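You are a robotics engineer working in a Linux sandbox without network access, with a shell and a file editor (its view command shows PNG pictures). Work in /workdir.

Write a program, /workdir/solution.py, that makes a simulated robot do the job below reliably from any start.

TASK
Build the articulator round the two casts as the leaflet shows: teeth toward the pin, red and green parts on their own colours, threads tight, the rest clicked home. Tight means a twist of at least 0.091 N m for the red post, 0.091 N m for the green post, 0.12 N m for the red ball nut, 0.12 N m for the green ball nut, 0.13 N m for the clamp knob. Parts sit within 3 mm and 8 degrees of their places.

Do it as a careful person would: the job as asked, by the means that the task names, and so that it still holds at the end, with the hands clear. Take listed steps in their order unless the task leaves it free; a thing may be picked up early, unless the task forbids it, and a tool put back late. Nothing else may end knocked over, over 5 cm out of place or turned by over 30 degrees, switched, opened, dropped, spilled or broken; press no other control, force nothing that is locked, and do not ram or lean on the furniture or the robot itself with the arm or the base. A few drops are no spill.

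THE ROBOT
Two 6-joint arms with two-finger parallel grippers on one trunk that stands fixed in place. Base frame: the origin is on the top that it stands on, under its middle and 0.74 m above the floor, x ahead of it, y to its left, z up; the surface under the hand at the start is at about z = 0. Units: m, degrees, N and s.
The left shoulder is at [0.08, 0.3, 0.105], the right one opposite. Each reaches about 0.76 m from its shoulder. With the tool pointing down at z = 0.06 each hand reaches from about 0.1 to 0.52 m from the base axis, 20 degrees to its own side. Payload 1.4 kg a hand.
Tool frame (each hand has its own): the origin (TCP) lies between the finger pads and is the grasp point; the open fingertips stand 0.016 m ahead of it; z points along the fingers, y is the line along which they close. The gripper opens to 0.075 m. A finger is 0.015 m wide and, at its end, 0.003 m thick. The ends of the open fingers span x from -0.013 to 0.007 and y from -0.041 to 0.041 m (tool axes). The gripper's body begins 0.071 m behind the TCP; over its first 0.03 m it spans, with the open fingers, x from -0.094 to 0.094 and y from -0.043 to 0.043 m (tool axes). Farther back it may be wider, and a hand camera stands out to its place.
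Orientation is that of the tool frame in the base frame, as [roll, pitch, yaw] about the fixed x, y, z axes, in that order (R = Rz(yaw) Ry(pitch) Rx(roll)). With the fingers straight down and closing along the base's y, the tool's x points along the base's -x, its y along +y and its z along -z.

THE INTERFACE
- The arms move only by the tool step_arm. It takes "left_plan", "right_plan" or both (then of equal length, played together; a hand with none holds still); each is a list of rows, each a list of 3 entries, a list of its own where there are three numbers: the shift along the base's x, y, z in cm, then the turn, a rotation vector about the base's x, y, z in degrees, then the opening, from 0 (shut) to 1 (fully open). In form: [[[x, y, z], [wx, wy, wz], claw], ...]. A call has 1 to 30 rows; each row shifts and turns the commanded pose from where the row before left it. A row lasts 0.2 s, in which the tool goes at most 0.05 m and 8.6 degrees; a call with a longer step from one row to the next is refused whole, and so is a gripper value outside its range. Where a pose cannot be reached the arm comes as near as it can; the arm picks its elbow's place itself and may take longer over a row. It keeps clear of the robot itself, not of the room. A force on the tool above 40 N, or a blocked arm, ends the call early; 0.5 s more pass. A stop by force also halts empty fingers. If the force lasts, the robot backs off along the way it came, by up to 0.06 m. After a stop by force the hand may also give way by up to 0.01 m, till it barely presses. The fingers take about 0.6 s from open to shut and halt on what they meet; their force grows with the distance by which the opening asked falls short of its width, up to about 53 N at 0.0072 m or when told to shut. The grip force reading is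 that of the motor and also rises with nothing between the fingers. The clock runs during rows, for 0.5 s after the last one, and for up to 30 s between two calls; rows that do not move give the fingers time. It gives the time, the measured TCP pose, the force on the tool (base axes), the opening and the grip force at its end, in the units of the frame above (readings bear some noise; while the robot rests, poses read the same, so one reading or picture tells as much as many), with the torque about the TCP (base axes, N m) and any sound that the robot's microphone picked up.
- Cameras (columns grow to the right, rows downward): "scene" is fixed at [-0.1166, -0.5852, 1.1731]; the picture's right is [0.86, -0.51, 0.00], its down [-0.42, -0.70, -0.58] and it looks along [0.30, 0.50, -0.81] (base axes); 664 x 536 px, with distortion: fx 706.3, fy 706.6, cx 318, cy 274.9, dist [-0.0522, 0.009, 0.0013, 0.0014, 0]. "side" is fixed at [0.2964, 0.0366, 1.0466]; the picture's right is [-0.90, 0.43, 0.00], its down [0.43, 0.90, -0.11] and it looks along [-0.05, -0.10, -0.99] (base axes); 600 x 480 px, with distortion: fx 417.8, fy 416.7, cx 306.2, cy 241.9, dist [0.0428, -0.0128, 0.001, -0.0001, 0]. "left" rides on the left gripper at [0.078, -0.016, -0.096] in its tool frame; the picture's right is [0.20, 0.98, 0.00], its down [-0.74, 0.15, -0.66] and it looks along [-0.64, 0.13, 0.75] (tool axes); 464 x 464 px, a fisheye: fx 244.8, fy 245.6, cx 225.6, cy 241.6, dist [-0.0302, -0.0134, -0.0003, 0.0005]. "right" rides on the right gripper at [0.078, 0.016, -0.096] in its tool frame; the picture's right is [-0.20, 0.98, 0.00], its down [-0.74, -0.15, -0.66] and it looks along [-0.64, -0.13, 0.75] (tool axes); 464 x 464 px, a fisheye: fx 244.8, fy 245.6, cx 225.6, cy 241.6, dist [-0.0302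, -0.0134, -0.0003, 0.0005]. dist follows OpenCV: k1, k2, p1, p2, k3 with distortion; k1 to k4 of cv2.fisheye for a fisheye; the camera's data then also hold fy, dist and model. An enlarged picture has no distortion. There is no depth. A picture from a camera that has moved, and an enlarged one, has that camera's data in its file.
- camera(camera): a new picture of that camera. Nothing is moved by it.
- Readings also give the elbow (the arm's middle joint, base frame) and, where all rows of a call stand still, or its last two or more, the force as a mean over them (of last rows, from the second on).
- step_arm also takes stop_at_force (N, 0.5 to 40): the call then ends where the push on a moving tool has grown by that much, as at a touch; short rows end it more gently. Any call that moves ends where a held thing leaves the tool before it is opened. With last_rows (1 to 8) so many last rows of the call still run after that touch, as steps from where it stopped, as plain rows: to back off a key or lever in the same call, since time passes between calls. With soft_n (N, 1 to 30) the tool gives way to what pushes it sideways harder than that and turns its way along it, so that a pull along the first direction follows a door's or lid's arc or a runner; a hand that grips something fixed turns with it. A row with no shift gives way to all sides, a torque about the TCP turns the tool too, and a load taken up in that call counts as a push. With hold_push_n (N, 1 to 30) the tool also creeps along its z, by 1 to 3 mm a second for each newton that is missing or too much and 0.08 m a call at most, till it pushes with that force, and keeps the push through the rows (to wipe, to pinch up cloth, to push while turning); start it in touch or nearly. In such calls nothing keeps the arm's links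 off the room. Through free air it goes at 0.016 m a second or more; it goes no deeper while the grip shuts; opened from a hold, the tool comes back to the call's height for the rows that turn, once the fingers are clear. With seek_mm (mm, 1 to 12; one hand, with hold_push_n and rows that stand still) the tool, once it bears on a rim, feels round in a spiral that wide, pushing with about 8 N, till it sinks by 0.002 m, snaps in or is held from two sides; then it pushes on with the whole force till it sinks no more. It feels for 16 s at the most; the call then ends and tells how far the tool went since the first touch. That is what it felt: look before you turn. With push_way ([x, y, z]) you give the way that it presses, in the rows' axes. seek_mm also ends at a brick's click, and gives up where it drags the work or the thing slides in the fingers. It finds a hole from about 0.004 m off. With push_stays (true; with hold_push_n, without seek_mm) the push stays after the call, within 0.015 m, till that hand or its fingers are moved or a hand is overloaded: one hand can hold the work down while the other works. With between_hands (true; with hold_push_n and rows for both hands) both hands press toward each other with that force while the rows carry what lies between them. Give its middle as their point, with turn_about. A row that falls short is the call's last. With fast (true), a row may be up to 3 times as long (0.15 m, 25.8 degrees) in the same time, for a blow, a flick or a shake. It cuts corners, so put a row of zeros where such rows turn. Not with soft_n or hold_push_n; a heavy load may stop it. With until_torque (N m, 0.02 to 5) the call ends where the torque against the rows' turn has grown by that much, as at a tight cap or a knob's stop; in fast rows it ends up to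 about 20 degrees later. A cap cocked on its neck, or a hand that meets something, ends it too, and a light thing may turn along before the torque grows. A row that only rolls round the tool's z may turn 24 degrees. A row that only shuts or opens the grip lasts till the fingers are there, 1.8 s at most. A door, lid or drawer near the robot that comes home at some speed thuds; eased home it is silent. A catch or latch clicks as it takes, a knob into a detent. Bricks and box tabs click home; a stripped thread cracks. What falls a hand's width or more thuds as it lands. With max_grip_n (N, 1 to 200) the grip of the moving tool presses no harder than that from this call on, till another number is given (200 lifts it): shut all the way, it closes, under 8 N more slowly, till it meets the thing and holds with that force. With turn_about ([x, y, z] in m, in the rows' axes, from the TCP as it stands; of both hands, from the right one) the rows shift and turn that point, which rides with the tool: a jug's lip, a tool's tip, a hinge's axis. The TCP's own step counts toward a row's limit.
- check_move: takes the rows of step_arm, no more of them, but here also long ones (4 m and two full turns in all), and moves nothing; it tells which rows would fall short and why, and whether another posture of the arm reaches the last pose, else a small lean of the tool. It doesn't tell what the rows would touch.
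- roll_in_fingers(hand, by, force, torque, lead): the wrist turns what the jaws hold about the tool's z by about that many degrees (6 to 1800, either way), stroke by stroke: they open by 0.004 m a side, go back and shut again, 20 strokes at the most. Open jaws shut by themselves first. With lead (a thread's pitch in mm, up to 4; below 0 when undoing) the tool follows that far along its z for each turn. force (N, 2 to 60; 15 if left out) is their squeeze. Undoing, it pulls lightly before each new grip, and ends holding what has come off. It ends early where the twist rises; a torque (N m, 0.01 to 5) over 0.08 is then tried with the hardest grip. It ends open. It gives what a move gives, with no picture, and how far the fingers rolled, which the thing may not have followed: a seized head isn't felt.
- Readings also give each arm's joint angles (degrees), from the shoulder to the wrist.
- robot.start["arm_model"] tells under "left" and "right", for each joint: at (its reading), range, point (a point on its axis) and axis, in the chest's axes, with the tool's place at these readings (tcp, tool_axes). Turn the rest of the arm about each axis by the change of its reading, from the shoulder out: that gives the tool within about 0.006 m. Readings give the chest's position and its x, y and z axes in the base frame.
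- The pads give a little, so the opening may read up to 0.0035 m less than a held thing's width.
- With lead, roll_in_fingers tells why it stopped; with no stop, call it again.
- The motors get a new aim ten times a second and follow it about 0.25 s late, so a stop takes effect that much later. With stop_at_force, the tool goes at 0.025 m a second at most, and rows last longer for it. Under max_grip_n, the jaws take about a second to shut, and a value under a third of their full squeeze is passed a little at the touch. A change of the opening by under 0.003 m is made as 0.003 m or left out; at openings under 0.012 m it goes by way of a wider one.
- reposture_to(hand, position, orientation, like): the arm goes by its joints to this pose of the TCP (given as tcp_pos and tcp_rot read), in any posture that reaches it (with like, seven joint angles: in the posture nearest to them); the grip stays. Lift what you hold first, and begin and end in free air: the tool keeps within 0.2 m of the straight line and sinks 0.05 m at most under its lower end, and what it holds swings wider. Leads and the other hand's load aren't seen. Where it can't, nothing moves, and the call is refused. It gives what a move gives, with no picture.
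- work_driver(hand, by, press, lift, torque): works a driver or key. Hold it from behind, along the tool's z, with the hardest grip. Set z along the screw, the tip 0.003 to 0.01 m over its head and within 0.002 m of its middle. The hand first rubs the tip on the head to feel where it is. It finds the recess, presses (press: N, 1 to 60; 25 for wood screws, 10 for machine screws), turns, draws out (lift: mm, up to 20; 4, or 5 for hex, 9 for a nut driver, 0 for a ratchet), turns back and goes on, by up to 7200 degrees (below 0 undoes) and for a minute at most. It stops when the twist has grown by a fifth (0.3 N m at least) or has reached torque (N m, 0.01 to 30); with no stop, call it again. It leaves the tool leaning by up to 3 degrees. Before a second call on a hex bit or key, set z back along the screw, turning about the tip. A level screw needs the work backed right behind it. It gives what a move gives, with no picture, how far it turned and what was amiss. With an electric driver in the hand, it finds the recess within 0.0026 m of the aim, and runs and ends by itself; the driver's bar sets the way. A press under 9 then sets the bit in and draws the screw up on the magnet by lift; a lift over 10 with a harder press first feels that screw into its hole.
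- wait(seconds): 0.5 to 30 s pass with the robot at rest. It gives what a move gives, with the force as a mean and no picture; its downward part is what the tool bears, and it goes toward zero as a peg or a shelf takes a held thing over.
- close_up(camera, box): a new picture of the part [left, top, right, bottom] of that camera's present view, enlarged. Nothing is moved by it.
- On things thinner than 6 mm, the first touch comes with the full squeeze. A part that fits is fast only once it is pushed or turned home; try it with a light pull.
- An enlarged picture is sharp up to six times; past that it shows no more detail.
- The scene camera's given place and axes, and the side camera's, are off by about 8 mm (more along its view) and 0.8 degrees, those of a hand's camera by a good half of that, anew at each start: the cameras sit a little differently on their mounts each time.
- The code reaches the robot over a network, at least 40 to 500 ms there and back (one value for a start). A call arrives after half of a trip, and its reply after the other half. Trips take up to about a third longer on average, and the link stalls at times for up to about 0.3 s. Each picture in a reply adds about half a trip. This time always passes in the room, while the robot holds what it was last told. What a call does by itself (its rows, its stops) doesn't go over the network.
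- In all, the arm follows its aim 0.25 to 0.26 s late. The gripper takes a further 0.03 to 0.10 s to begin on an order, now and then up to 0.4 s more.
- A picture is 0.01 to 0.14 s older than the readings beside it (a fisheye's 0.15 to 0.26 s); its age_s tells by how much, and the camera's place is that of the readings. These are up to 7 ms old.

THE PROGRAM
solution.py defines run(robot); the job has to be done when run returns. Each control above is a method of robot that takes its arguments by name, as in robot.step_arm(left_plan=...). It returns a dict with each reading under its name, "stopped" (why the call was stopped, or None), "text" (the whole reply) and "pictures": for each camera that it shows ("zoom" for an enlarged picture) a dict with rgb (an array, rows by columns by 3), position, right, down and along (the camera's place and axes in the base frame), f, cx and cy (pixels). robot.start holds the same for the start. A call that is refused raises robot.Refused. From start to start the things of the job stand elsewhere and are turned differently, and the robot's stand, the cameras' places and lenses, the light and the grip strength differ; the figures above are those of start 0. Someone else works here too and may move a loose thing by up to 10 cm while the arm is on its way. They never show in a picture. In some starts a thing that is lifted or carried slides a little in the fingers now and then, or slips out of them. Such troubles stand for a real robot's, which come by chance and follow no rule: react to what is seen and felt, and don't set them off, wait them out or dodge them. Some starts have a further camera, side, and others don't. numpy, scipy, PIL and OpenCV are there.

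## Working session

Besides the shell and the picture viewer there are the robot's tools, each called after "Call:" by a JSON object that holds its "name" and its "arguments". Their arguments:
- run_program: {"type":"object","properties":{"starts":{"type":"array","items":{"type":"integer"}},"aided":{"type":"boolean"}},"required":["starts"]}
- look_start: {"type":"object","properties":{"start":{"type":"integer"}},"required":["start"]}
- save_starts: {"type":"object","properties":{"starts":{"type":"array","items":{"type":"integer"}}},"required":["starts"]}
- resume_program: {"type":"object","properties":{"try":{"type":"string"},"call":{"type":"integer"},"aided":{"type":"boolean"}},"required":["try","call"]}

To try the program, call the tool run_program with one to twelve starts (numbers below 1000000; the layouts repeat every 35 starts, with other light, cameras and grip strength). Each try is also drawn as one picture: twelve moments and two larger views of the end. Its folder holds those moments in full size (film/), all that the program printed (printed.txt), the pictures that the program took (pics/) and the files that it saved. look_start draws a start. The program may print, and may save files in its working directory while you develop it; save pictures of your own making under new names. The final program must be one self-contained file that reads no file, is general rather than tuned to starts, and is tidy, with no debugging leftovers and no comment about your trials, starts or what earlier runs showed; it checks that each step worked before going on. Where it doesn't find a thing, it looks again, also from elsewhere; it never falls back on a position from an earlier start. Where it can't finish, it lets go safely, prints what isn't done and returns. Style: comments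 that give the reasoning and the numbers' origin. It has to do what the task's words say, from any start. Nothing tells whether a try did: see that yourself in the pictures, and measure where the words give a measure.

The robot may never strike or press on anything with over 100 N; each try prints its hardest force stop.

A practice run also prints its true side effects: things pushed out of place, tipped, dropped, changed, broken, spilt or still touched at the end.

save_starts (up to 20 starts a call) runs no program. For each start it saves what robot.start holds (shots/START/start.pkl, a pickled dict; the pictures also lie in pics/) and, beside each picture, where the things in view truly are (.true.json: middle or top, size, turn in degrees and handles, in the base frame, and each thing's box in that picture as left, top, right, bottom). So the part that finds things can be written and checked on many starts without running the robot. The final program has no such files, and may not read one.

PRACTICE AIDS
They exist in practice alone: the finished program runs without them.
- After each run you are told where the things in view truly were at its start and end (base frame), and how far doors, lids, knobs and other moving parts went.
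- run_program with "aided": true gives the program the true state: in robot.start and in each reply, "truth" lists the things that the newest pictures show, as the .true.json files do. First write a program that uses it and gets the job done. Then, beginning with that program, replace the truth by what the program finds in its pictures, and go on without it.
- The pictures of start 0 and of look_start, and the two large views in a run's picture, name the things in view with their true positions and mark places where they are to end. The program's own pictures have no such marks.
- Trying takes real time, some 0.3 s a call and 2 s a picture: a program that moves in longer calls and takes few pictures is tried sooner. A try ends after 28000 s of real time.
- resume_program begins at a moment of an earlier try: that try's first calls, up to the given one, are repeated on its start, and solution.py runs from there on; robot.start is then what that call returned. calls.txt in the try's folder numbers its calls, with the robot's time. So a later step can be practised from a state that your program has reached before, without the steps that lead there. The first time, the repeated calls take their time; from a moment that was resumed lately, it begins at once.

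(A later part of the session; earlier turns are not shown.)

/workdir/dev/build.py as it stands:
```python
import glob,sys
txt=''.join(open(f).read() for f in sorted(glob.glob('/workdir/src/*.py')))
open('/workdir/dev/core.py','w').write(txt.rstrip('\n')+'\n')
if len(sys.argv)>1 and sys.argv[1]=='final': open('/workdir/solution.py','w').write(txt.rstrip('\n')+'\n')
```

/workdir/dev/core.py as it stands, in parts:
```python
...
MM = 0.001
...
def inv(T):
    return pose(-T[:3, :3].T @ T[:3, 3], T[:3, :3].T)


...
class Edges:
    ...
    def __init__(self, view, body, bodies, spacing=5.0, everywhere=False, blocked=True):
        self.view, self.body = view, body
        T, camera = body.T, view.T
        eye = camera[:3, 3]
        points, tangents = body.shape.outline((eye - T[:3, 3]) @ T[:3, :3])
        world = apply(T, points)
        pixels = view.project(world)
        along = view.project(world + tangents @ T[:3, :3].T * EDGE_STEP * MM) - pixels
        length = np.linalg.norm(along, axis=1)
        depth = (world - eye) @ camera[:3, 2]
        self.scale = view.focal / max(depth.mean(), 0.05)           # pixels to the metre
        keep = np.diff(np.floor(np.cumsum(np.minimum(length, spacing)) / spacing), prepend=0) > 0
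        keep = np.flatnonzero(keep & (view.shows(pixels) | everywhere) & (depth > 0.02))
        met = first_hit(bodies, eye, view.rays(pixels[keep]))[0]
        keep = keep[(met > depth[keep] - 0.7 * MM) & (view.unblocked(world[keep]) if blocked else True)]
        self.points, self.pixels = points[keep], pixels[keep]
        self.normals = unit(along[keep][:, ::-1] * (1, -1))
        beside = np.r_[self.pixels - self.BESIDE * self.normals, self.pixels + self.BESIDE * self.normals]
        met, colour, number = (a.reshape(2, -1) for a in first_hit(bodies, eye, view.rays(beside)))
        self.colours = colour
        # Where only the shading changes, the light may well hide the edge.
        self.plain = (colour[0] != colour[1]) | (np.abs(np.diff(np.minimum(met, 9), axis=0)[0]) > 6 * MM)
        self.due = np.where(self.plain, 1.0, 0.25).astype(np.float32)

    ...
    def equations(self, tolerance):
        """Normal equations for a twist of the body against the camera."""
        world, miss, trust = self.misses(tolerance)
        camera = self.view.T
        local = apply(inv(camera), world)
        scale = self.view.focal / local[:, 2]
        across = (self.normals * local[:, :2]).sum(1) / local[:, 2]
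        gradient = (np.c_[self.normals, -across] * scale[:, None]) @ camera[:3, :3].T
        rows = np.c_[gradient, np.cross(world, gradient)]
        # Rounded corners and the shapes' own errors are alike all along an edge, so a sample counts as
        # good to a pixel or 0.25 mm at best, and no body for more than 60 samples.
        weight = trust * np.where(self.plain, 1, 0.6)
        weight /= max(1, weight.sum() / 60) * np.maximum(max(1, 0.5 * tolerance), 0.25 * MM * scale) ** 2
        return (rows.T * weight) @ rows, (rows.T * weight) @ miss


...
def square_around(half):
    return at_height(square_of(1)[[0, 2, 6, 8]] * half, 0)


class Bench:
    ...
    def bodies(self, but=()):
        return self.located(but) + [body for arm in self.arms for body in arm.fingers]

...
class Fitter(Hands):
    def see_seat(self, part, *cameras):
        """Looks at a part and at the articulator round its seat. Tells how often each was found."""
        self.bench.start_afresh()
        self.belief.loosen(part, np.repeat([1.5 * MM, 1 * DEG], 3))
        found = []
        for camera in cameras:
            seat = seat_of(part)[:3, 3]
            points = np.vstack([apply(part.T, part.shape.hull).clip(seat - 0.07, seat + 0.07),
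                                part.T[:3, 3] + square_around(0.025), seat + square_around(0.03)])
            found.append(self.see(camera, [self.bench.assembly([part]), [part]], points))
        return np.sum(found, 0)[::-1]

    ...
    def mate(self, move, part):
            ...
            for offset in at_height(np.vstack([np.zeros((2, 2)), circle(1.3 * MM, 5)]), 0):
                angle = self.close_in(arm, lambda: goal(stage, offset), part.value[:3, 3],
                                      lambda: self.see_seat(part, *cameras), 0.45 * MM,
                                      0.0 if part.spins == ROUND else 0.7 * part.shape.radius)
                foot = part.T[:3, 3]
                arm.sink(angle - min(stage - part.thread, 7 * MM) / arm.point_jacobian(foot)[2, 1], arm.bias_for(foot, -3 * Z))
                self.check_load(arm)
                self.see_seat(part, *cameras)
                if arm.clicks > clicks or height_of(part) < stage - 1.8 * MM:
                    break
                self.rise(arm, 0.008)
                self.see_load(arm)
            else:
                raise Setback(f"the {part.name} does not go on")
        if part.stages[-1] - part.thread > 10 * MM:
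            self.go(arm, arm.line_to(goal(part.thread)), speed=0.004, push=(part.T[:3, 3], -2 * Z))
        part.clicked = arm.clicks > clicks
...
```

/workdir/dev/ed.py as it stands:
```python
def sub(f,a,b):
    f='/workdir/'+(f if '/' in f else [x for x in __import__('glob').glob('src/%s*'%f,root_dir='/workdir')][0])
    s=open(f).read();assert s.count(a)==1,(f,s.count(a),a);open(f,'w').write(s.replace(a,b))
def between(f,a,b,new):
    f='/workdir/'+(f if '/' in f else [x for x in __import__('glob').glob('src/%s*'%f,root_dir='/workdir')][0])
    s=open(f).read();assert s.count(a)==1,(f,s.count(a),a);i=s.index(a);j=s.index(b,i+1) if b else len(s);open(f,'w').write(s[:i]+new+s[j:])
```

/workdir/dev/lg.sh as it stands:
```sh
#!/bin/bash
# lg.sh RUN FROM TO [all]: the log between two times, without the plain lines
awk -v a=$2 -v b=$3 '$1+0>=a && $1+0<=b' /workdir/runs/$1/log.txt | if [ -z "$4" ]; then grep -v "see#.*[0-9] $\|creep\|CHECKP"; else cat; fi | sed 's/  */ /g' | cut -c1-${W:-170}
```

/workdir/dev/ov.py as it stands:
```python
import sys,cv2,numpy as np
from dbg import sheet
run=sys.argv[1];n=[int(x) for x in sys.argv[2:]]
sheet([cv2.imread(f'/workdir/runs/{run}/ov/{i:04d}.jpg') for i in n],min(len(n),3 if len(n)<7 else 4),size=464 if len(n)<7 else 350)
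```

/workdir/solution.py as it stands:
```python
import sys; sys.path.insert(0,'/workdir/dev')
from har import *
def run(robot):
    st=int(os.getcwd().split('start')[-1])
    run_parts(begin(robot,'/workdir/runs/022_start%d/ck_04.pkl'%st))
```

```bash
cd /workdir; W=170 dev/lg.sh 026_start20 700 1100 | head -70
```

```text
 756.5 travel = right p[452.9 -277.3 53.8] F[0.9 -1.8 3.0] Mz0.08 w26.8
 756.5 pick red ball nut
 767.2 close_in = J2 0.58 rest [0.2 0.0 -0.0] tilt 0.8 p[454.3 -279.2 22.1] F[0.8 0.5 0.2] Mz0.00 w26.8
 770.1 grasp = p[453.0 -279.0 17.6] F[2.3 -0.4 0.7] Mz-0.01 w16.7
 771.9 set_down red ball nut
 777.0 travel = right p[123.1 -68.2 54.7] F[-0.1 -0.5 3.4] Mz0.06 w16.7
 780.9 sink = p[123.8 -70.0 21.0] F[-3.0 -5.7 4.0] Mz-0.06 w16.7
 784.1 plan red ball nut left final=True tilt 43>45 take[0.0 3.8 2.7] q[-94 28 98 57 -43 -94]>[-27 17 109 54 45 -90] 1.2s
 796.0 travel = left p[114.2 -74.1 52.7] F[2.1 8.2 -0.6] Mz-0.07 w27.3
 796.0 pick red ball nut
 801.9 see#147 le red ball nut 0.36 su1.3 d[0.7 0.6 1.3] 0.1 REJ
 807.9 close_in = J2 0.73 rest [0.2 0.4 0.1] tilt 0.6 p[115.2 -70.4 22.1] F[0.8 -1.5 -0.5] Mz-0.03 w27.3
 811.8 grasp = p[116.1 -69.0 18.5] F[0.9 1.5 -0.2] Mz-0.02 w16.7
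 813.6 mate red ball nut
 818.7 travel = left p[287.7 20.2 130.9] F[-0.7 -1.6 2.4] Mz0.02 w16.7
 827.5 witnesses = ['right', 'left'] eye [-83.1 -156.9 35.2] q[ 37 -30 139 7 -45 -15]
 827.5 see_seat = [2 2] h 17.2 off [-2.3 -1.0] sd [0.2 0.4 0.2] tilt 0.7
 829.7 see_seat = [2 2] h 13.0 off [0.5 0.2] sd [0.2 0.4 0.2] tilt 0.7
 833.2 see_seat = [2 2] h 14.6 off [0.3 -0.4] sd [0.2 0.4 0.2] tilt 1.5
 833.2 close_in = J2 0.99 rest [-0.2 0.3 -0.3] tilt 1.3 p[290.7 20.6 113.8] F[0.7 0.3 -1.3] Mz-0.01 w16.7
 835.8 sink = p[291.3 20.9 105.1] F[-1.9 2.2 6.1] Mz0.04 w16.7
 835.8 see_seat = [2 2] h 7.2 off [0.3 0.1] sd [0.2 0.3 0.3] tilt 0.3
 838.9 see_seat = [2 2] h 12.8 off [0.7 -0.8] sd [0.2 0.4 0.2] tilt 0.2
 844.3 see_seat = [2 2] h 11.6 off [0.5 0.6] sd [0.2 0.4 0.2] tilt 0.9
 848.7 see_seat = [2 2] h 13.5 off [0.3 -0.1] sd [0.2 0.4 0.1] tilt 0.6
 848.7 close_in = J2 0.85 rest [-0.2 0.0 0.1] tilt 1.3 p[292.5 20.6 111.3] F[-1.6 0.7 -0.9] Mz0.02 w16.7
 851.1 sink = p[292.9 20.8 105.8] F[-3.8 3.3 4.9] Mz0.02 w16.7
 851.1 see_seat = [2 2] h 8.6 off [0.6 0.6] sd [0.2 0.4 0.3] tilt 0.5
 854.4 see_seat = [2 2] h 8.8 off [0.6 0.7] sd [0.2 0.4 0.3] tilt 0.7
 857.8 see_seat = [2 2] h 18.6 off [0.5 -1.8] sd [0.2 0.4 0.2] tilt 1.4
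 861.2 see_seat = [2 2] h 14.7 off [1.0 0.3] sd [0.2 0.4 0.2] tilt 1.6
 863.6 see_seat = [2 2] h 14.8 off [1.3 0.2] sd [0.2 0.4 0.1] tilt 1.6
 863.6 close_in = J2 1.12 rest [0.1 -0.2 0.3] tilt 2.3 p[294.8 21.1 112.7] F[-1.1 0.2 -1.2] Mz0.00 w16.7
 866.3 sink = p[294.2 21.2 106.0] F[-6.6 2.3 4.3] Mz0.06 w16.7
 866.3 see_seat = [2 2] h 9.3 off [0.1 -0.2] sd [0.2 0.4 0.3] tilt 1.1
 869.5 see#212 le red ball nut 0.23 su2.8 d[1.0 1.9 -0.4] 0.2 REJ
 869.5 see_seat = [1 2] h 14.9 off [-2.8 -2.6] sd [0.4 0.7 0.2] tilt 0.4
 871.3 see#216 le red ball nut 0.14 su3.1 d[1.2 2.4 -0.4] 0.5 REJ
 871.3 see_seat = [1 2] h 13.4 off [-1.0 0.3] sd [0.5 0.8 0.2] tilt 0.8
 876.6 see#220 le red ball nut 0.22 su3.1 d[1.2 2.4 -0.4] 0.6 REJ
 876.6 see_seat = [1 2] h 12.9 off [-0.7 0.5] sd [0.4 0.8 0.2] tilt 1.3
 882.1 see#224 le red ball nut 0.15 su2.3 d[0.8 1.9 -0.2] 0.4 REJ
 882.1 see_seat = [1 2] h 13.2 off [-0.8 0.2] sd [0.5 0.8 0.2] tilt 1.1
 887.6 see#228 le red ball nut 0.14 su2.6 d[1.0 2.1 -0.3] 0.4 REJ
 887.6 see_seat = [1 2] h 13.3 off [-0.6 -0.0] sd [0.5 0.8 0.2] tilt 0.9
 887.6 close_in = J2 0.32 rest [1.0 1.3 -2.6] tilt 0.9 p[297.5 27.2 109.5] F[0.0 0.7 -0.9] Mz-0.03 w16.7
 889.9 sink = p[297.3 26.5 107.9] F[-5.9 1.4 6.8] Mz0.05 w16.7
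 889.9 see#232 le red ball nut 0.16 su2.2 d[0.9 1.7 -0.2] 0.6 REJ
 889.9 see_seat = [1 2] h 13.5 off [-1.1 -1.0] sd [0.4 0.7 0.2] tilt 1.2
 893.7 see#237 le red ball nut 0.20 su2.9 d[1.0 2.2 -0.4] 1.0 REJ
 893.7 see_seat = [1 2] h 13.4 off [-1.1 -1.9] sd [0.4 0.8 0.2] tilt 3.7
 898.9 see#241 le red ball nut 0.16 su3.3 d[1.2 2.5 -0.3] 1.1 REJ
 898.9 see_seat = [1 2] h 13.3 off [-1.9 -2.6] sd [0.4 0.7 0.2] tilt 4.8
 901.3 see#245 le red ball nut 0.10 su2.6 d[1.0 2.0 -0.3] 0.3 REJ
 901.3 see_seat = [1 2] h 14.5 off [-1.8 0.9] sd [0.4 0.7 0.2] tilt 6.7
 904.7 see#249 le red ball nut 0.13 su3.2 d[1.2 2.3 -0.4] 0.9 REJ
 904.7 see_seat = [1 2] h 14.7 off [-0.5 -0.0] sd [0.4 0.7 0.2] tilt 7.1
 907.0 see#253 le red ball nut 0.12 su3.0 d[1.1 2.3 -0.3] 1.3 REJ
 907.0 see_seat = [1 2] h 14.7 off [-2.1 0.7] sd [0.4 0.7 0.2] tilt 7.2
 907.0 close_in = J2 1.15 rest [0.9 -0.5 0.1] tilt 8.0 p[296.0 27.9 110.3] F[0.2 1.1 0.5] Mz0.02 w16.7
 909.6 sink = p[295.4 26.6 108.3] F[-5.1 2.2 6.3] Mz0.05 w16.7
 909.6 see#257 le red ball nut 0.16 su2.9 d[1.2 2.4 -0.3] 4.3 REJ
 909.6 see_seat = [1 2] h 14.6 off [-2.8 -1.2] sd [0.5 0.8 0.2] tilt 5.5
 911.4 see#258 le red ball nut 0.21 su2.0 d[1.9 3.4 -2.1] 5.4 REJ
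 913.3 see#263 le red ball nut 0.23 su3.1 d[1.3 2.3 -0.4] 0.5 REJ
 913.3 see_seat = [1 2] h 12.2 off [-1.4 -3.3] sd [0.5 0.8 0.3] tilt 1.4
 916.6 see#267 le red ball nut 0.17 su2.9 d[1.1 2.2 -0.3] 0.7 REJ
 916.6 see_seat = [1 2] h 11.6 off [-1.7 -3.3] sd [0.4 0.7 0.2] tilt 1.9
 921.9 see#271 le red ball nut 0.19 su3.3 d[1.3 2.4 -0.4] 1.3 REJ
 921.9 see_seat = [1 2] h 11.3 off [-1.7 -3.2] sd [0.4 0.7 0.2] tilt 2.2
```

```bash
cd /workdir; W=120 dev/lg.sh 026_start20 827 858 all | grep -v "creep" | head -64 | cut -c1-90
```

```text
 827.5 see#153 ri lower frame 0.70 su1.9 d[-3.5 -0.7 -1.2] 1.0 
 827.5 witnesses = ['right', 'left'] eye [-83.1 -156.9 35.2] q[ 37 -30 139 7 -45 -15]
 827.5 see#154 ri lower frame 0.74 su0.2 d[-0.2 0.1 0.0] 0.0 
 827.5 see#155 ri red ball nut 0.75 su0.9 d[-0.7 -1.3 -1.8] 0.7 
 827.5 see#156 le lower frame 0.66 su0.8 d[-0.7 -0.0 0.3] 0.6 
 827.5 see#157 le red ball nut 0.52 su1.1 d[0.4 0.9 -0.1] 2.2 
 827.5 see_seat = [2 2] h 17.2 off [-2.3 -1.0] sd [0.2 0.4 0.2] tilt 0.7
 829.7 see#158 ri lower frame 0.75 su0.8 d[0.4 0.1 0.0] 0.1 
 829.7 see#159 ri red ball nut 0.73 su0.3 d[-0.1 -0.8 0.2] 0.2 
 829.7 see#160 le lower frame 0.69 su0.4 d[-0.4 -0.2 0.2] 0.1 
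 829.7 see#161 le red ball nut 0.53 su1.1 d[0.4 0.8 -0.1] 0.2 
 829.7 see_seat = [2 2] h 13.0 off [0.5 0.2] sd [0.2 0.4 0.2] tilt 0.7
 833.2 see#162 ri lower frame 0.77 su1.7 d[0.9 0.4 0.1] 0.0 
 833.2 see#163 ri red ball nut 0.72 su0.9 d[1.9 0.1 0.5] 0.9 
 833.2 see#164 le lower frame 0.68 su1.6 d[-2.0 -1.5 0.5] 0.2 
 833.2 see#165 le red ball nut 0.53 su0.9 d[0.3 0.7 -0.1] 0.2 
 833.2 see_seat = [2 2] h 14.6 off [0.3 -0.4] sd [0.2 0.4 0.2] tilt 1.5
 833.2 close_in = J2 0.99 rest [-0.2 0.3 -0.3] tilt 1.3 p[290.7 20.6 113.8] F[0.7 0.3 -1.3
 835.8 sink = p[291.3 20.9 105.1] F[-1.9 2.2 6.1] Mz0.04 w16.7
 835.8 see#166 ri lower frame 0.76 su2.3 d[0.8 0.6 0.1] 0.0 
 835.8 see#167 ri red ball nut 0.69 su0.9 d[-0.4 -0.8 1.5] 0.5 
 835.8 see#168 le lower frame 0.69 su1.0 d[-0.6 -0.2 -0.7] 0.2 
 835.8 see#169 le red ball nut 0.55 su1.3 d[0.4 0.9 -0.2] 0.0 
 835.8 see_seat = [2 2] h 7.2 off [0.3 0.1] sd [0.2 0.3 0.3] tilt 0.3
 837.7 see#170 le red ball nut 0.41 su0.3 d[0.1 0.2 0.7] 0.4 
 838.9 see#171 ri lower frame 0.73 su3.0 d[0.7 0.6 0.1] 0.1 
 838.9 see#172 ri red ball nut 0.72 su0.9 d[-0.8 -1.3 -0.9] 0.5 
 838.9 see#173 le lower frame 0.69 su0.8 d[-0.2 -0.3 0.1] 0.1 
 838.9 see#174 le red ball nut 0.53 su1.4 d[0.5 1.1 -0.2] 0.1 
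 838.9 see_seat = [2 2] h 12.8 off [0.7 -0.8] sd [0.2 0.4 0.2] tilt 0.2
 844.3 see#175 ri lower frame 0.67 su3.7 d[1.4 1.2 0.1] 0.0 
 844.3 see#176 ri red ball nut 0.68 su1.1 d[2.4 -0.4 0.9] 1.0 
 844.3 see#177 le lower frame 0.68 su2.0 d[-2.8 -2.0 0.5] 0.3 
 844.3 see#178 le red ball nut 0.52 su1.9 d[0.6 1.5 -0.2] 0.8 
 844.3 see_seat = [2 2] h 11.6 off [0.5 0.6] sd [0.2 0.4 0.2] tilt 0.9
 848.7 see#179 ri lower frame 0.51 su1.8 d[0.6 0.0 0.0] 0.0 
 848.7 see#180 ri red ball nut 0.70 su0.7 d[0.8 -0.9 0.7] 0.5 
 848.7 see#181 le lower frame 0.67 su3.1 d[-1.6 -0.2 0.4] 0.1 
 848.7 see#182 le red ball nut 0.37 su1.7 d[0.6 1.0 -0.4] 0.5 
 848.7 see_seat = [2 2] h 13.5 off [0.3 -0.1] sd [0.2 0.4 0.1] tilt 0.6
 848.7 close_in = J2 0.85 rest [-0.2 0.0 0.1] tilt 1.3 p[292.5 20.6 111.3] F[-1.6 0.7 -0.9
 851.1 sink = p[292.9 20.8 105.8] F[-3.8 3.3 4.9] Mz0.02 w16.7
 851.1 see#183 ri lower frame 0.51 su2.4 d[0.3 1.0 0.1] 0.1 
 851.1 see#184 ri red ball nut 0.70 su0.9 d[-0.6 -0.8 1.2] 0.5 
 851.1 see#185 le lower frame 0.59 su1.3 d[-1.3 -0.9 -0.9] 0.2 
 851.1 see#186 le red ball nut 0.51 su1.8 d[0.8 0.9 -0.5] 0.2 
 851.1 see_seat = [2 2] h 8.6 off [0.6 0.6] sd [0.2 0.4 0.3] tilt 0.5
 853.0 see#187 le red ball nut 0.41 su0.4 d[0.0 -0.2 0.1] 1.0 
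 854.4 see#188 ri lower frame 0.45 su0.9 d[0.7 0.1 0.0] 0.0 
 854.4 see#189 ri red ball nut 0.72 su0.9 d[-0.6 -1.9 -0.6] 0.4 
 854.4 see#190 le lower frame 0.56 su1.9 d[-0.9 0.1 0.7] 0.1 
 854.4 see#191 le red ball nut 0.37 su2.4 d[0.8 1.6 -0.4] 4.1 
 854.4 see_seat = [2 2] h 8.8 off [0.6 0.7] sd [0.2 0.4 0.3] tilt 0.7
 857.8 see#192 ri lower frame 0.47 su1.4 d[0.6 1.1 0.0] 0.1 
 857.8 see#193 ri red ball nut 0.72 su1.0 d[1.9 -0.4 1.1] 0.6 
 857.8 see#194 le lower frame 0.66 su2.0 d[-2.1 -1.8 0.6] 0.4 
 857.8 see#195 le red ball nut 0.29 su1.1 d[0.4 0.8 -0.1] 0.2 
 857.8 see_seat = [2 2] h 18.6 off [0.5 -1.8] sd [0.2 0.4 0.2] tilt 1.4
```

```bash
cd /workdir/dev; python3 ov.py 026_start20 166 167 169 183 184 212
```

```text
(no output)
```

View /workdir/tmp/m.png

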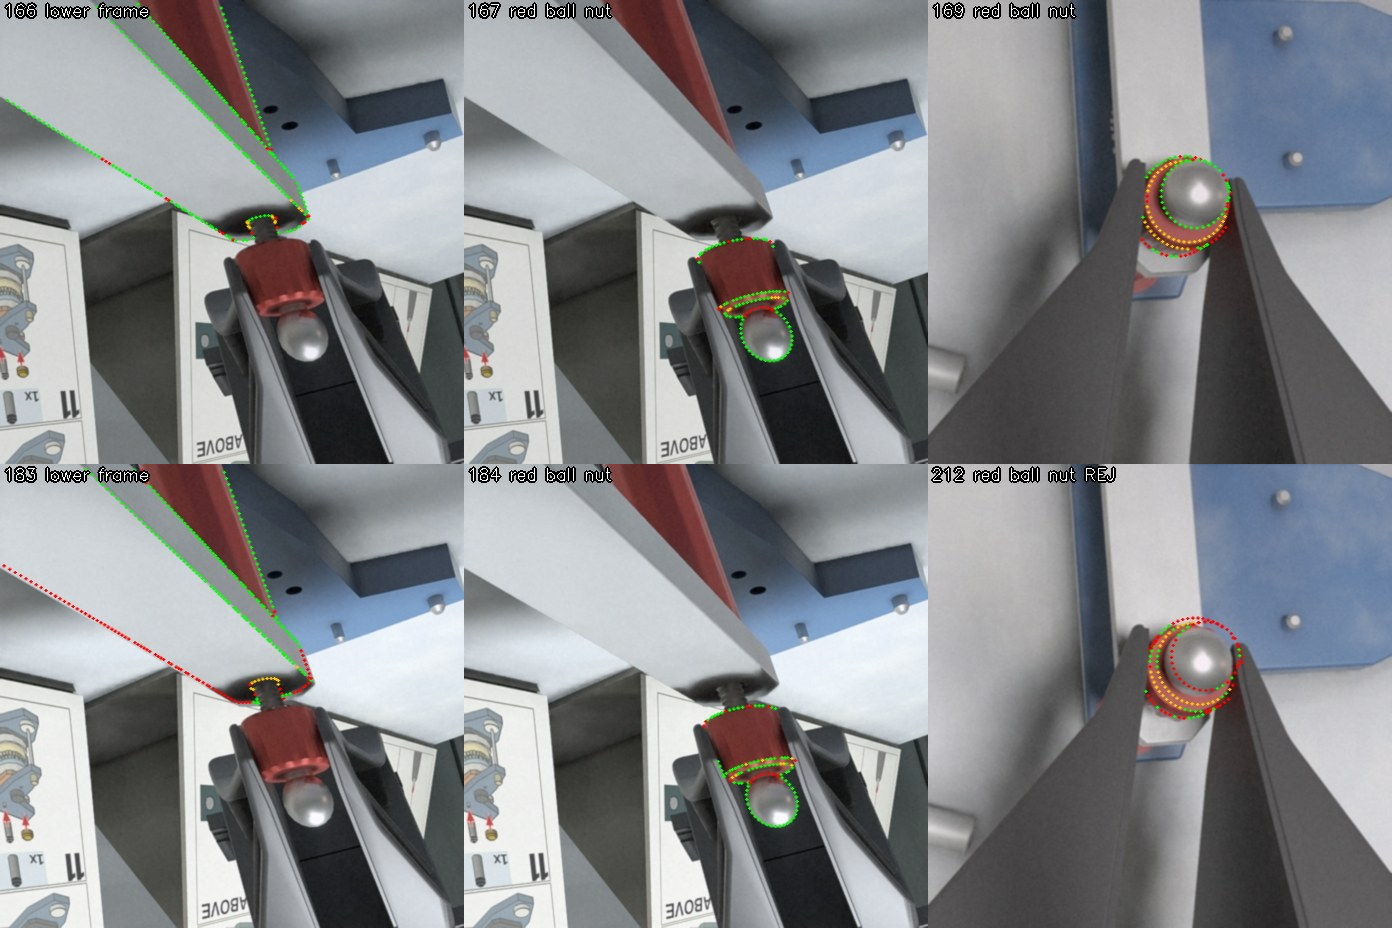

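```bash
cd /workdir/dev; python3 - <<'E'
from ed import *
sub('40','''        self.plain = (colour[0] != colour[1]) | (np.abs(np.diff(np.minimum(met, 9), axis=0)[0]) > 6 * MM)
''','''        jump, own = np.diff(np.minimum(met, 9), axis=0)[0], 1.0 * (number == bodies.index(body))
        self.plain = (colour[0] != colour[1]) | (np.abs(jump) > 6 * MM)
        self.outward = np.where(own[0] != own[1], own[0] - own[1], np.sign(jump) * (np.abs(jump) > 3 * MM))
''')
sub('40','''        rows = np.c_[gradient, np.cross(world, gradient)]
''','''        # Blur and the shapes' own errors make a body seem some 0.3 mm fatter or longer than it is, which
        # must not be taken for its being nearer. These two unknowns are eliminated again at the end.
        spokes = world - world.mean(0)
        swelling = np.c_[self.outward * scale, (gradient * spokes).sum(1) / (spokes.std(0).max() + MM)] * 0.3 * MM
        rows = np.c_[gradient, np.cross(world, gradient), swelling]
''')
sub('40','''        return (rows.T * weight) @ rows, (rows.T * weight) @ miss
''','''        matrix, pull = (rows.T * weight) @ rows, (rows.T * weight) @ miss
        through = matrix[:6, 6:] @ np.linalg.inv(matrix[6:, 6:] + np.eye(2))
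        return matrix[:6, :6] - through @ matrix[6:, :6], pull[:6] - through @ pull[6:]
''')
sub('74','seat + square_around(0.03)])\n            found','seat + square_around(0.035) - 0.02 * Z])\n            found')
sub('74','stage - 1.8 * MM','stage - 1.5 * MM')
E
python3 build.py
```

```text
(no output)
```

Call:
{"name": "resume_program", "arguments": {"try": "022_start20", "call": 584, "aided": true}}

```text
start 20: the program ran to its end; ended at 1089 s after 206 calls; force stops 0; side effects: none; picture: runs/027_start20/film.png
truly, at the start (base frame, m): lower articulator frame middle [0.218, -0.023, 0.014], turned -98.0 degrees; black mounting plate middle [0.148, 0.153, 0.007], turned 148.0 degrees; yellow lower cast middle [-0.014, 0.152, 0.017], turned -15.0 degrees; blue upper cast middle [0.24, -0.185, 0.021], turned 109.0 degrees; orange mounting plate middle [0.054, -0.137, 0.015], turned 156.0 degrees; cross bar middle [0.405, -0.06, 0.004], turned -12.0 degrees; upper articulator frame middle [0.337, 0.158, 0.01], turned -6.0 degrees; guide pin middle [0.364, -0.304, 0.061], turned -90.0 degrees; pin table middle [0.393, -0.031, 0.005], turned -119.0 degrees; red post middle [0.364, -0.136, 0.05], turned -90.0 degrees; green post middle [0.364, -0.178, 0.05], turned -90.0 degrees; red ball nut middle [0.459, -0.264, 0.009], turned 139.0 degrees; green ball nut middle [0.436, -0.171, 0.009], turned -177.0 degrees; clamp knob middle [0.151, -0.251, 0.007], turned 129.0 degrees; joint cap middle [0.238, -0.259, 0.006], turned 161.0 degrees; joint cap middle [0.406, -0.101, 0.006], turned 59.0 degrees
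truly, at the end (base frame, m): lower articulator frame middle [0.22, -0.016, 0.014], turned -104.0 degrees; black mounting plate middle [0.148, 0.153, 0.007], turned 148.0 degrees; yellow lower cast middle [-0.014, 0.152, 0.017], turned -15.0 degrees; blue upper cast middle [0.24, -0.185, 0.021], turned 109.0 degrees; orange mounting plate middle [0.054, -0.137, 0.015], turned 156.0 degrees; cross bar middle [0.278, -0.031, 0.082], turned 76.0 degrees; upper articulator frame middle [0.337, 0.158, 0.01], turned -6.0 degrees; guide pin middle [0.364, -0.304, 0.061], turned -90.0 degrees; pin table middle [0.393, -0.031, 0.005], turned -119.0 degrees; red post middle [0.291, 0.017, 0.056], turned -72.0 degrees; green post middle [0.267, -0.08, 0.056], turned 37.0 degrees; red ball nut middle [0.291, 0.017, 0.098], turned 55.0 degrees; green ball nut middle [0.436, -0.171, 0.009], turned -177.0 degrees; clamp knob middle [0.151, -0.251, 0.007], turned 129.0 degrees; joint cap middle [0.238, -0.259, 0.006], turned 161.0 degrees; joint cap middle [0.406, -0.101, 0.006], turned 59.0 degrees
FAIL red ball nut core.Setback: there is no free way for the arm
```

```bash
cd /workdir; W=150 dev/lg.sh 027_start20 810 1900 | grep -v "travel" | head -100
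```

```text
 823.2 witnesses = ['right', 'left'] eye [-84.7 -158.4 35.2] q[ 36 -30 138 8 -45 -15]
 823.2 see#156 le red ball nut 0.25 su1.9 d[-0.2 0.7 1.0] 0.3 REJ
 823.2 see_seat = [1 2] h 12.5 off [-1.8 -1.3] sd [0.7 1.3 0.4] tilt 0.8
 825.2 see#160 le red ball nut 0.16 su1.2 d[0.1 1.0 0.6] 0.5 REJ
 825.2 see_seat = [1 2] h 13.3 off [-0.3 -0.7] sd [1.0 1.8 0.5] tilt 0.2
 827.5 see#164 le red ball nut 0.14 su0.7 d[0.5 1.3 0.1] 0.3 REJ
 827.5 see_seat = [1 2] h 11.8 off [0.1 -0.3] sd [1.2 2.1 0.5] tilt 0.9
 827.5 close_in = J2 0.45 rest [-0.1 0.3 -0.3] tilt 1.7 p[291.7 23.0 115.7] F[-0.7 0.1 -1.0] Mz-0.01 w16.7
 829.9 sink = p[292.2 22.8 107.7] F[-2.5 0.8 3.3] Mz0.07 w16.7
 829.9 see#168 le red ball nut 0.20 su1.3 d[0.4 1.5 0.5] 0.3 REJ
 829.9 see_seat = [1 2] h 5.3 off [0.2 -1.2] sd [1.3 2.3 0.7] tilt 0.3
 835.2 see#172 le red ball nut 0.34 su0.7 d[0.8 1.9 0.0] 0.4 REJ
 835.2 see_seat = [1 2] h 6.4 off [-0.4 -1.6] sd [1.5 2.6 0.7] tilt 0.9
 842.0 TRUE red ball nut rel [-50.2 55.7 104.0] yaw -174 tilt 0 z [92.0 117.0] frame [220.0 -16.0] -104.0
 842.0 leave = h 6.4
 842.0 tighten red ball nut
 850.2 close_in = J2 0.56 rest [0.3 0.8 -0.2] tilt 0.3 p[286.6 14.9 111.9] F[0.3 -0.4 0.5] Mz-0.02 w32.8
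 864.2 stroke = 40>40 deg firm=1 twist 0.13
 880.1 stroke = 200>199 deg firm=0 twist 0.11
 897.6 stroke = 200>200 deg firm=0 twist 0.11
 913.4 stroke = 200>199 deg firm=0 twist 0.13
 929.3 stroke = 200>200 deg firm=0 twist 0.10
 945.3 stroke = 200>200 deg firm=0 twist 0.09
 961.3 stroke = 200>199 deg firm=0 twist 0.09
 977.0 stroke = 200>199 deg firm=0 twist 0.08
 992.8 stroke = 200>200 deg firm=0 twist 0.09
1008.6 stroke = 200>199 deg firm=0 twist 0.10
1024.4 stroke = 200>199 deg firm=0 twist 0.10
1038.1 stroke = 105>104 deg firm=0 twist 0.12
1053.9 stroke = 40>39 deg firm=1 twist 0.25
1069.2 stroke = 40>38 deg firm=1 twist 0.39
1084.5 stroke = 40>38 deg firm=1 twist 0.47
1086.9 tighten = True
1089.0 FAIL Traceback (most recent call last):
1089.0 END cpu 15
```

```bash
cd /workdir; W=100 dev/lg.sh 027_start20 750 824 all | grep "see#" ; cd dev; python3 ov.py 027_start20 147 149 150 154 156 164
```

```text
 756.3 see#137 ri red ball nut 0.38 su0.7 d[-3.0 1.6 -0.6] 0.4 
 758.2 see#138 ri red ball nut 0.31 su0.2 d[-0.3 -0.3 -0.1] 0.1 REJ
 761.1 see#139 ri red ball nut 0.49 su0.1 d[0.1 0.1 0.0] 0.1 
 763.0 see#140 ri red ball nut 0.43 su0.4 d[-0.3 -0.6 -0.1] 0.1 
 767.7 see#141 ri red ball nut 0.37 su0.7 d[0.1 -0.1 -0.4] 2.9 
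 772.6 see#142 ri red ball nut 0.27 su0.2 d[0.0 -0.0 -0.0] 0.2 
 779.8 see#143 ri red ball nut 0.43 su0.5 d[0.8 1.4 0.3] 2.9 
 792.1 see#144 le red ball nut 0.56 su0.4 d[-1.7 -0.5 -1.5] 0.9 
 794.1 see#145 le red ball nut 0.41 su0.5 d[1.6 0.4 -1.3] 0.3 
 797.0 see#146 le red ball nut 0.33 su0.9 d[-0.6 0.5 1.0] 0.2 REJ
 799.9 see#147 le red ball nut 0.32 su1.5 d[-0.8 1.3 1.0] 0.3 REJ
 801.9 see#148 le red ball nut 0.34 su0.6 d[-0.3 0.4 0.9] 0.2 REJ
 809.5 see#149 le red ball nut 0.38 su0.3 d[-0.1 0.1 1.0] 1.4 
 814.5 see#150 le red ball nut 0.35 su0.1 d[0.1 0.0 0.2] 0.1 
 814.5 see#151 le lower frame 0.69 su0.9 d[0.6 0.8 2.1] 0.1 
 823.2 see#152 ri lower frame 0.62 su1.2 d[-2.1 0.0 1.1] 0.8 
 823.2 see#153 ri lower frame 0.53 su1.6 d[0.8 0.5 0.1] 0.2 
 823.2 see#154 ri red ball nut 0.74 su1.7 d[-0.8 -1.7 -5.8] 0.8 
 823.2 see#155 le lower frame 0.54 su1.9 d[-0.4 -0.2 -0.6] 1.0 
 823.2 see#156 le red ball nut 0.25 su1.9 d[-0.2 0.7 1.0] 0.3 REJ
```

View /workdir/tmp/m.png

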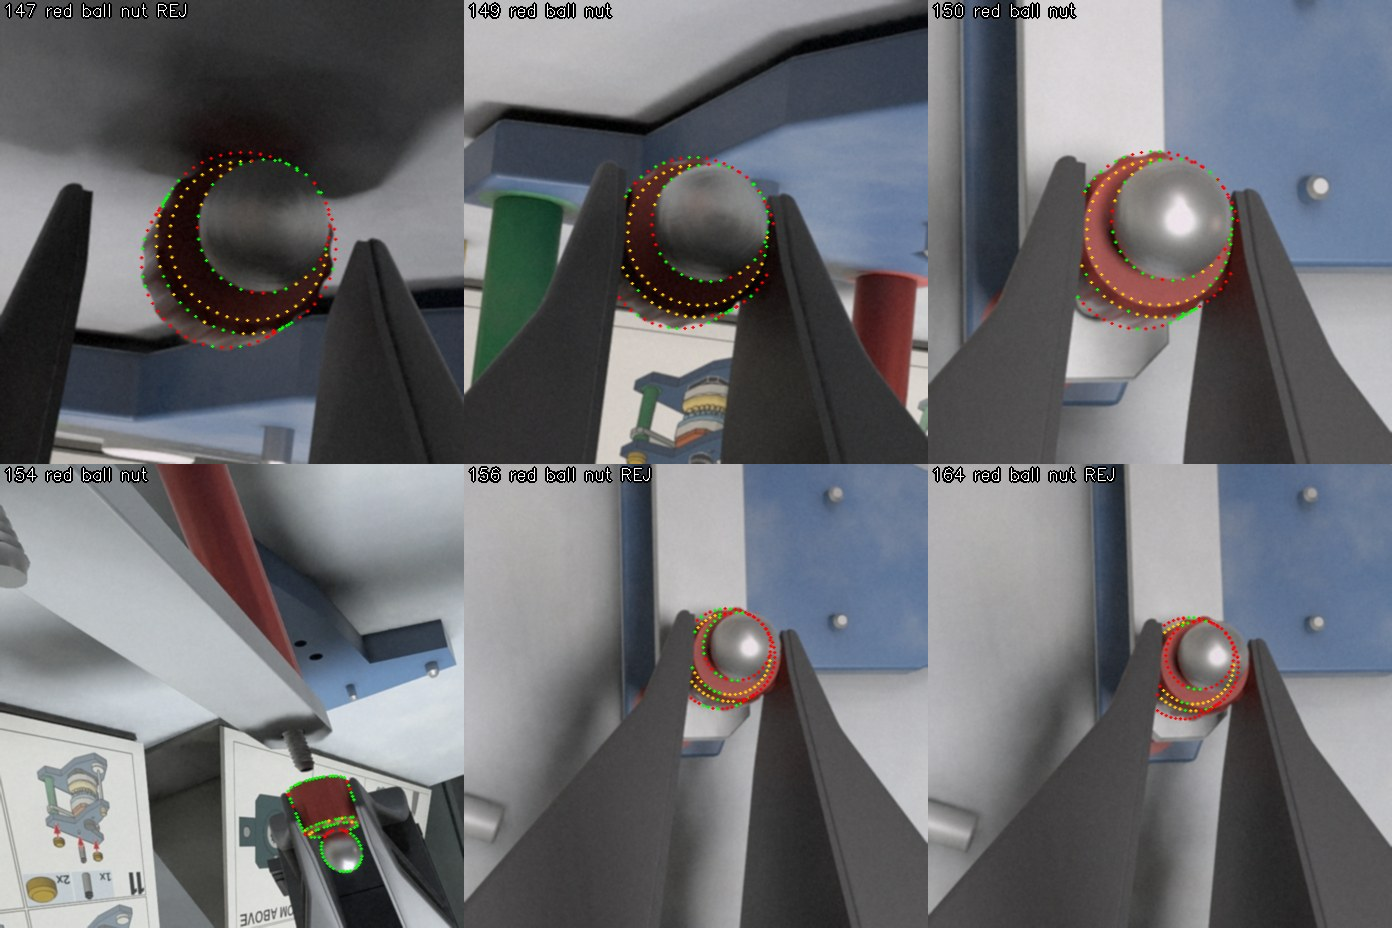

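```bash
cd /workdir; wc -l src/*.py dev/*.py; ls runs | tail -5
```

```text
    20 src/00_head.py
    71 src/10_geom.py
    85 src/20_kin.py
    66 src/22_hand.py
   155 src/30_shape.py
   156 src/32_parts.py
   172 src/36_belief.py
    98 src/38_kit.py
   312 src/40_view.py
    50 src/44_camera.py
   203 src/50_arm.py
   119 src/60_find.py
   105 src/62_room.py
   200 src/64_bench.py
   237 src/66_plan.py
   159 src/70_hands.py
   203 src/74_fit.py
   108 src/80_job.py
     4 dev/build.py
    23 dev/cal1.py
    29 dev/cal3.py
    24 dev/cam.py
     4 dev/ck.py
    21 dev/conv.py
  2519 dev/core.py
    24 dev/d1.py
    45 dev/d2.py
    53 dev/d3.py
    28 dev/dbg.py
    34 dev/ds.py
     6 dev/ed.py
    55 dev/exp.py
    20 dev/fg1.py
    18 dev/fr1.py
    16 dev/gv.py
   139 dev/har.py
    18 dev/kinfit.py
    26 dev/lagfit.py
    11 dev/lay.py
     6 dev/lay1.py
    21 dev/leaf.py
    11 dev/mont.py
    16 dev/odd.py
    21 dev/orth.py
     4 dev/ov.py
    36 dev/p1.py
    14 dev/rm1.py
     7 dev/sf1.py
    20 dev/sf2.py
    39 dev/sf3.py
    17 dev/sf4.py
    12 dev/sf5.py
    16 dev/sf6.py
    56 dev/shapefit.py
    83 dev/simple.py
    11 dev/snd.py
    12 dev/sv.py
    13 dev/t1.py
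    16 dev/tru.py
    14 dev/v1.py
  6081 total
023_start3
024_start20
025_start20
026_start20
027_start20
```

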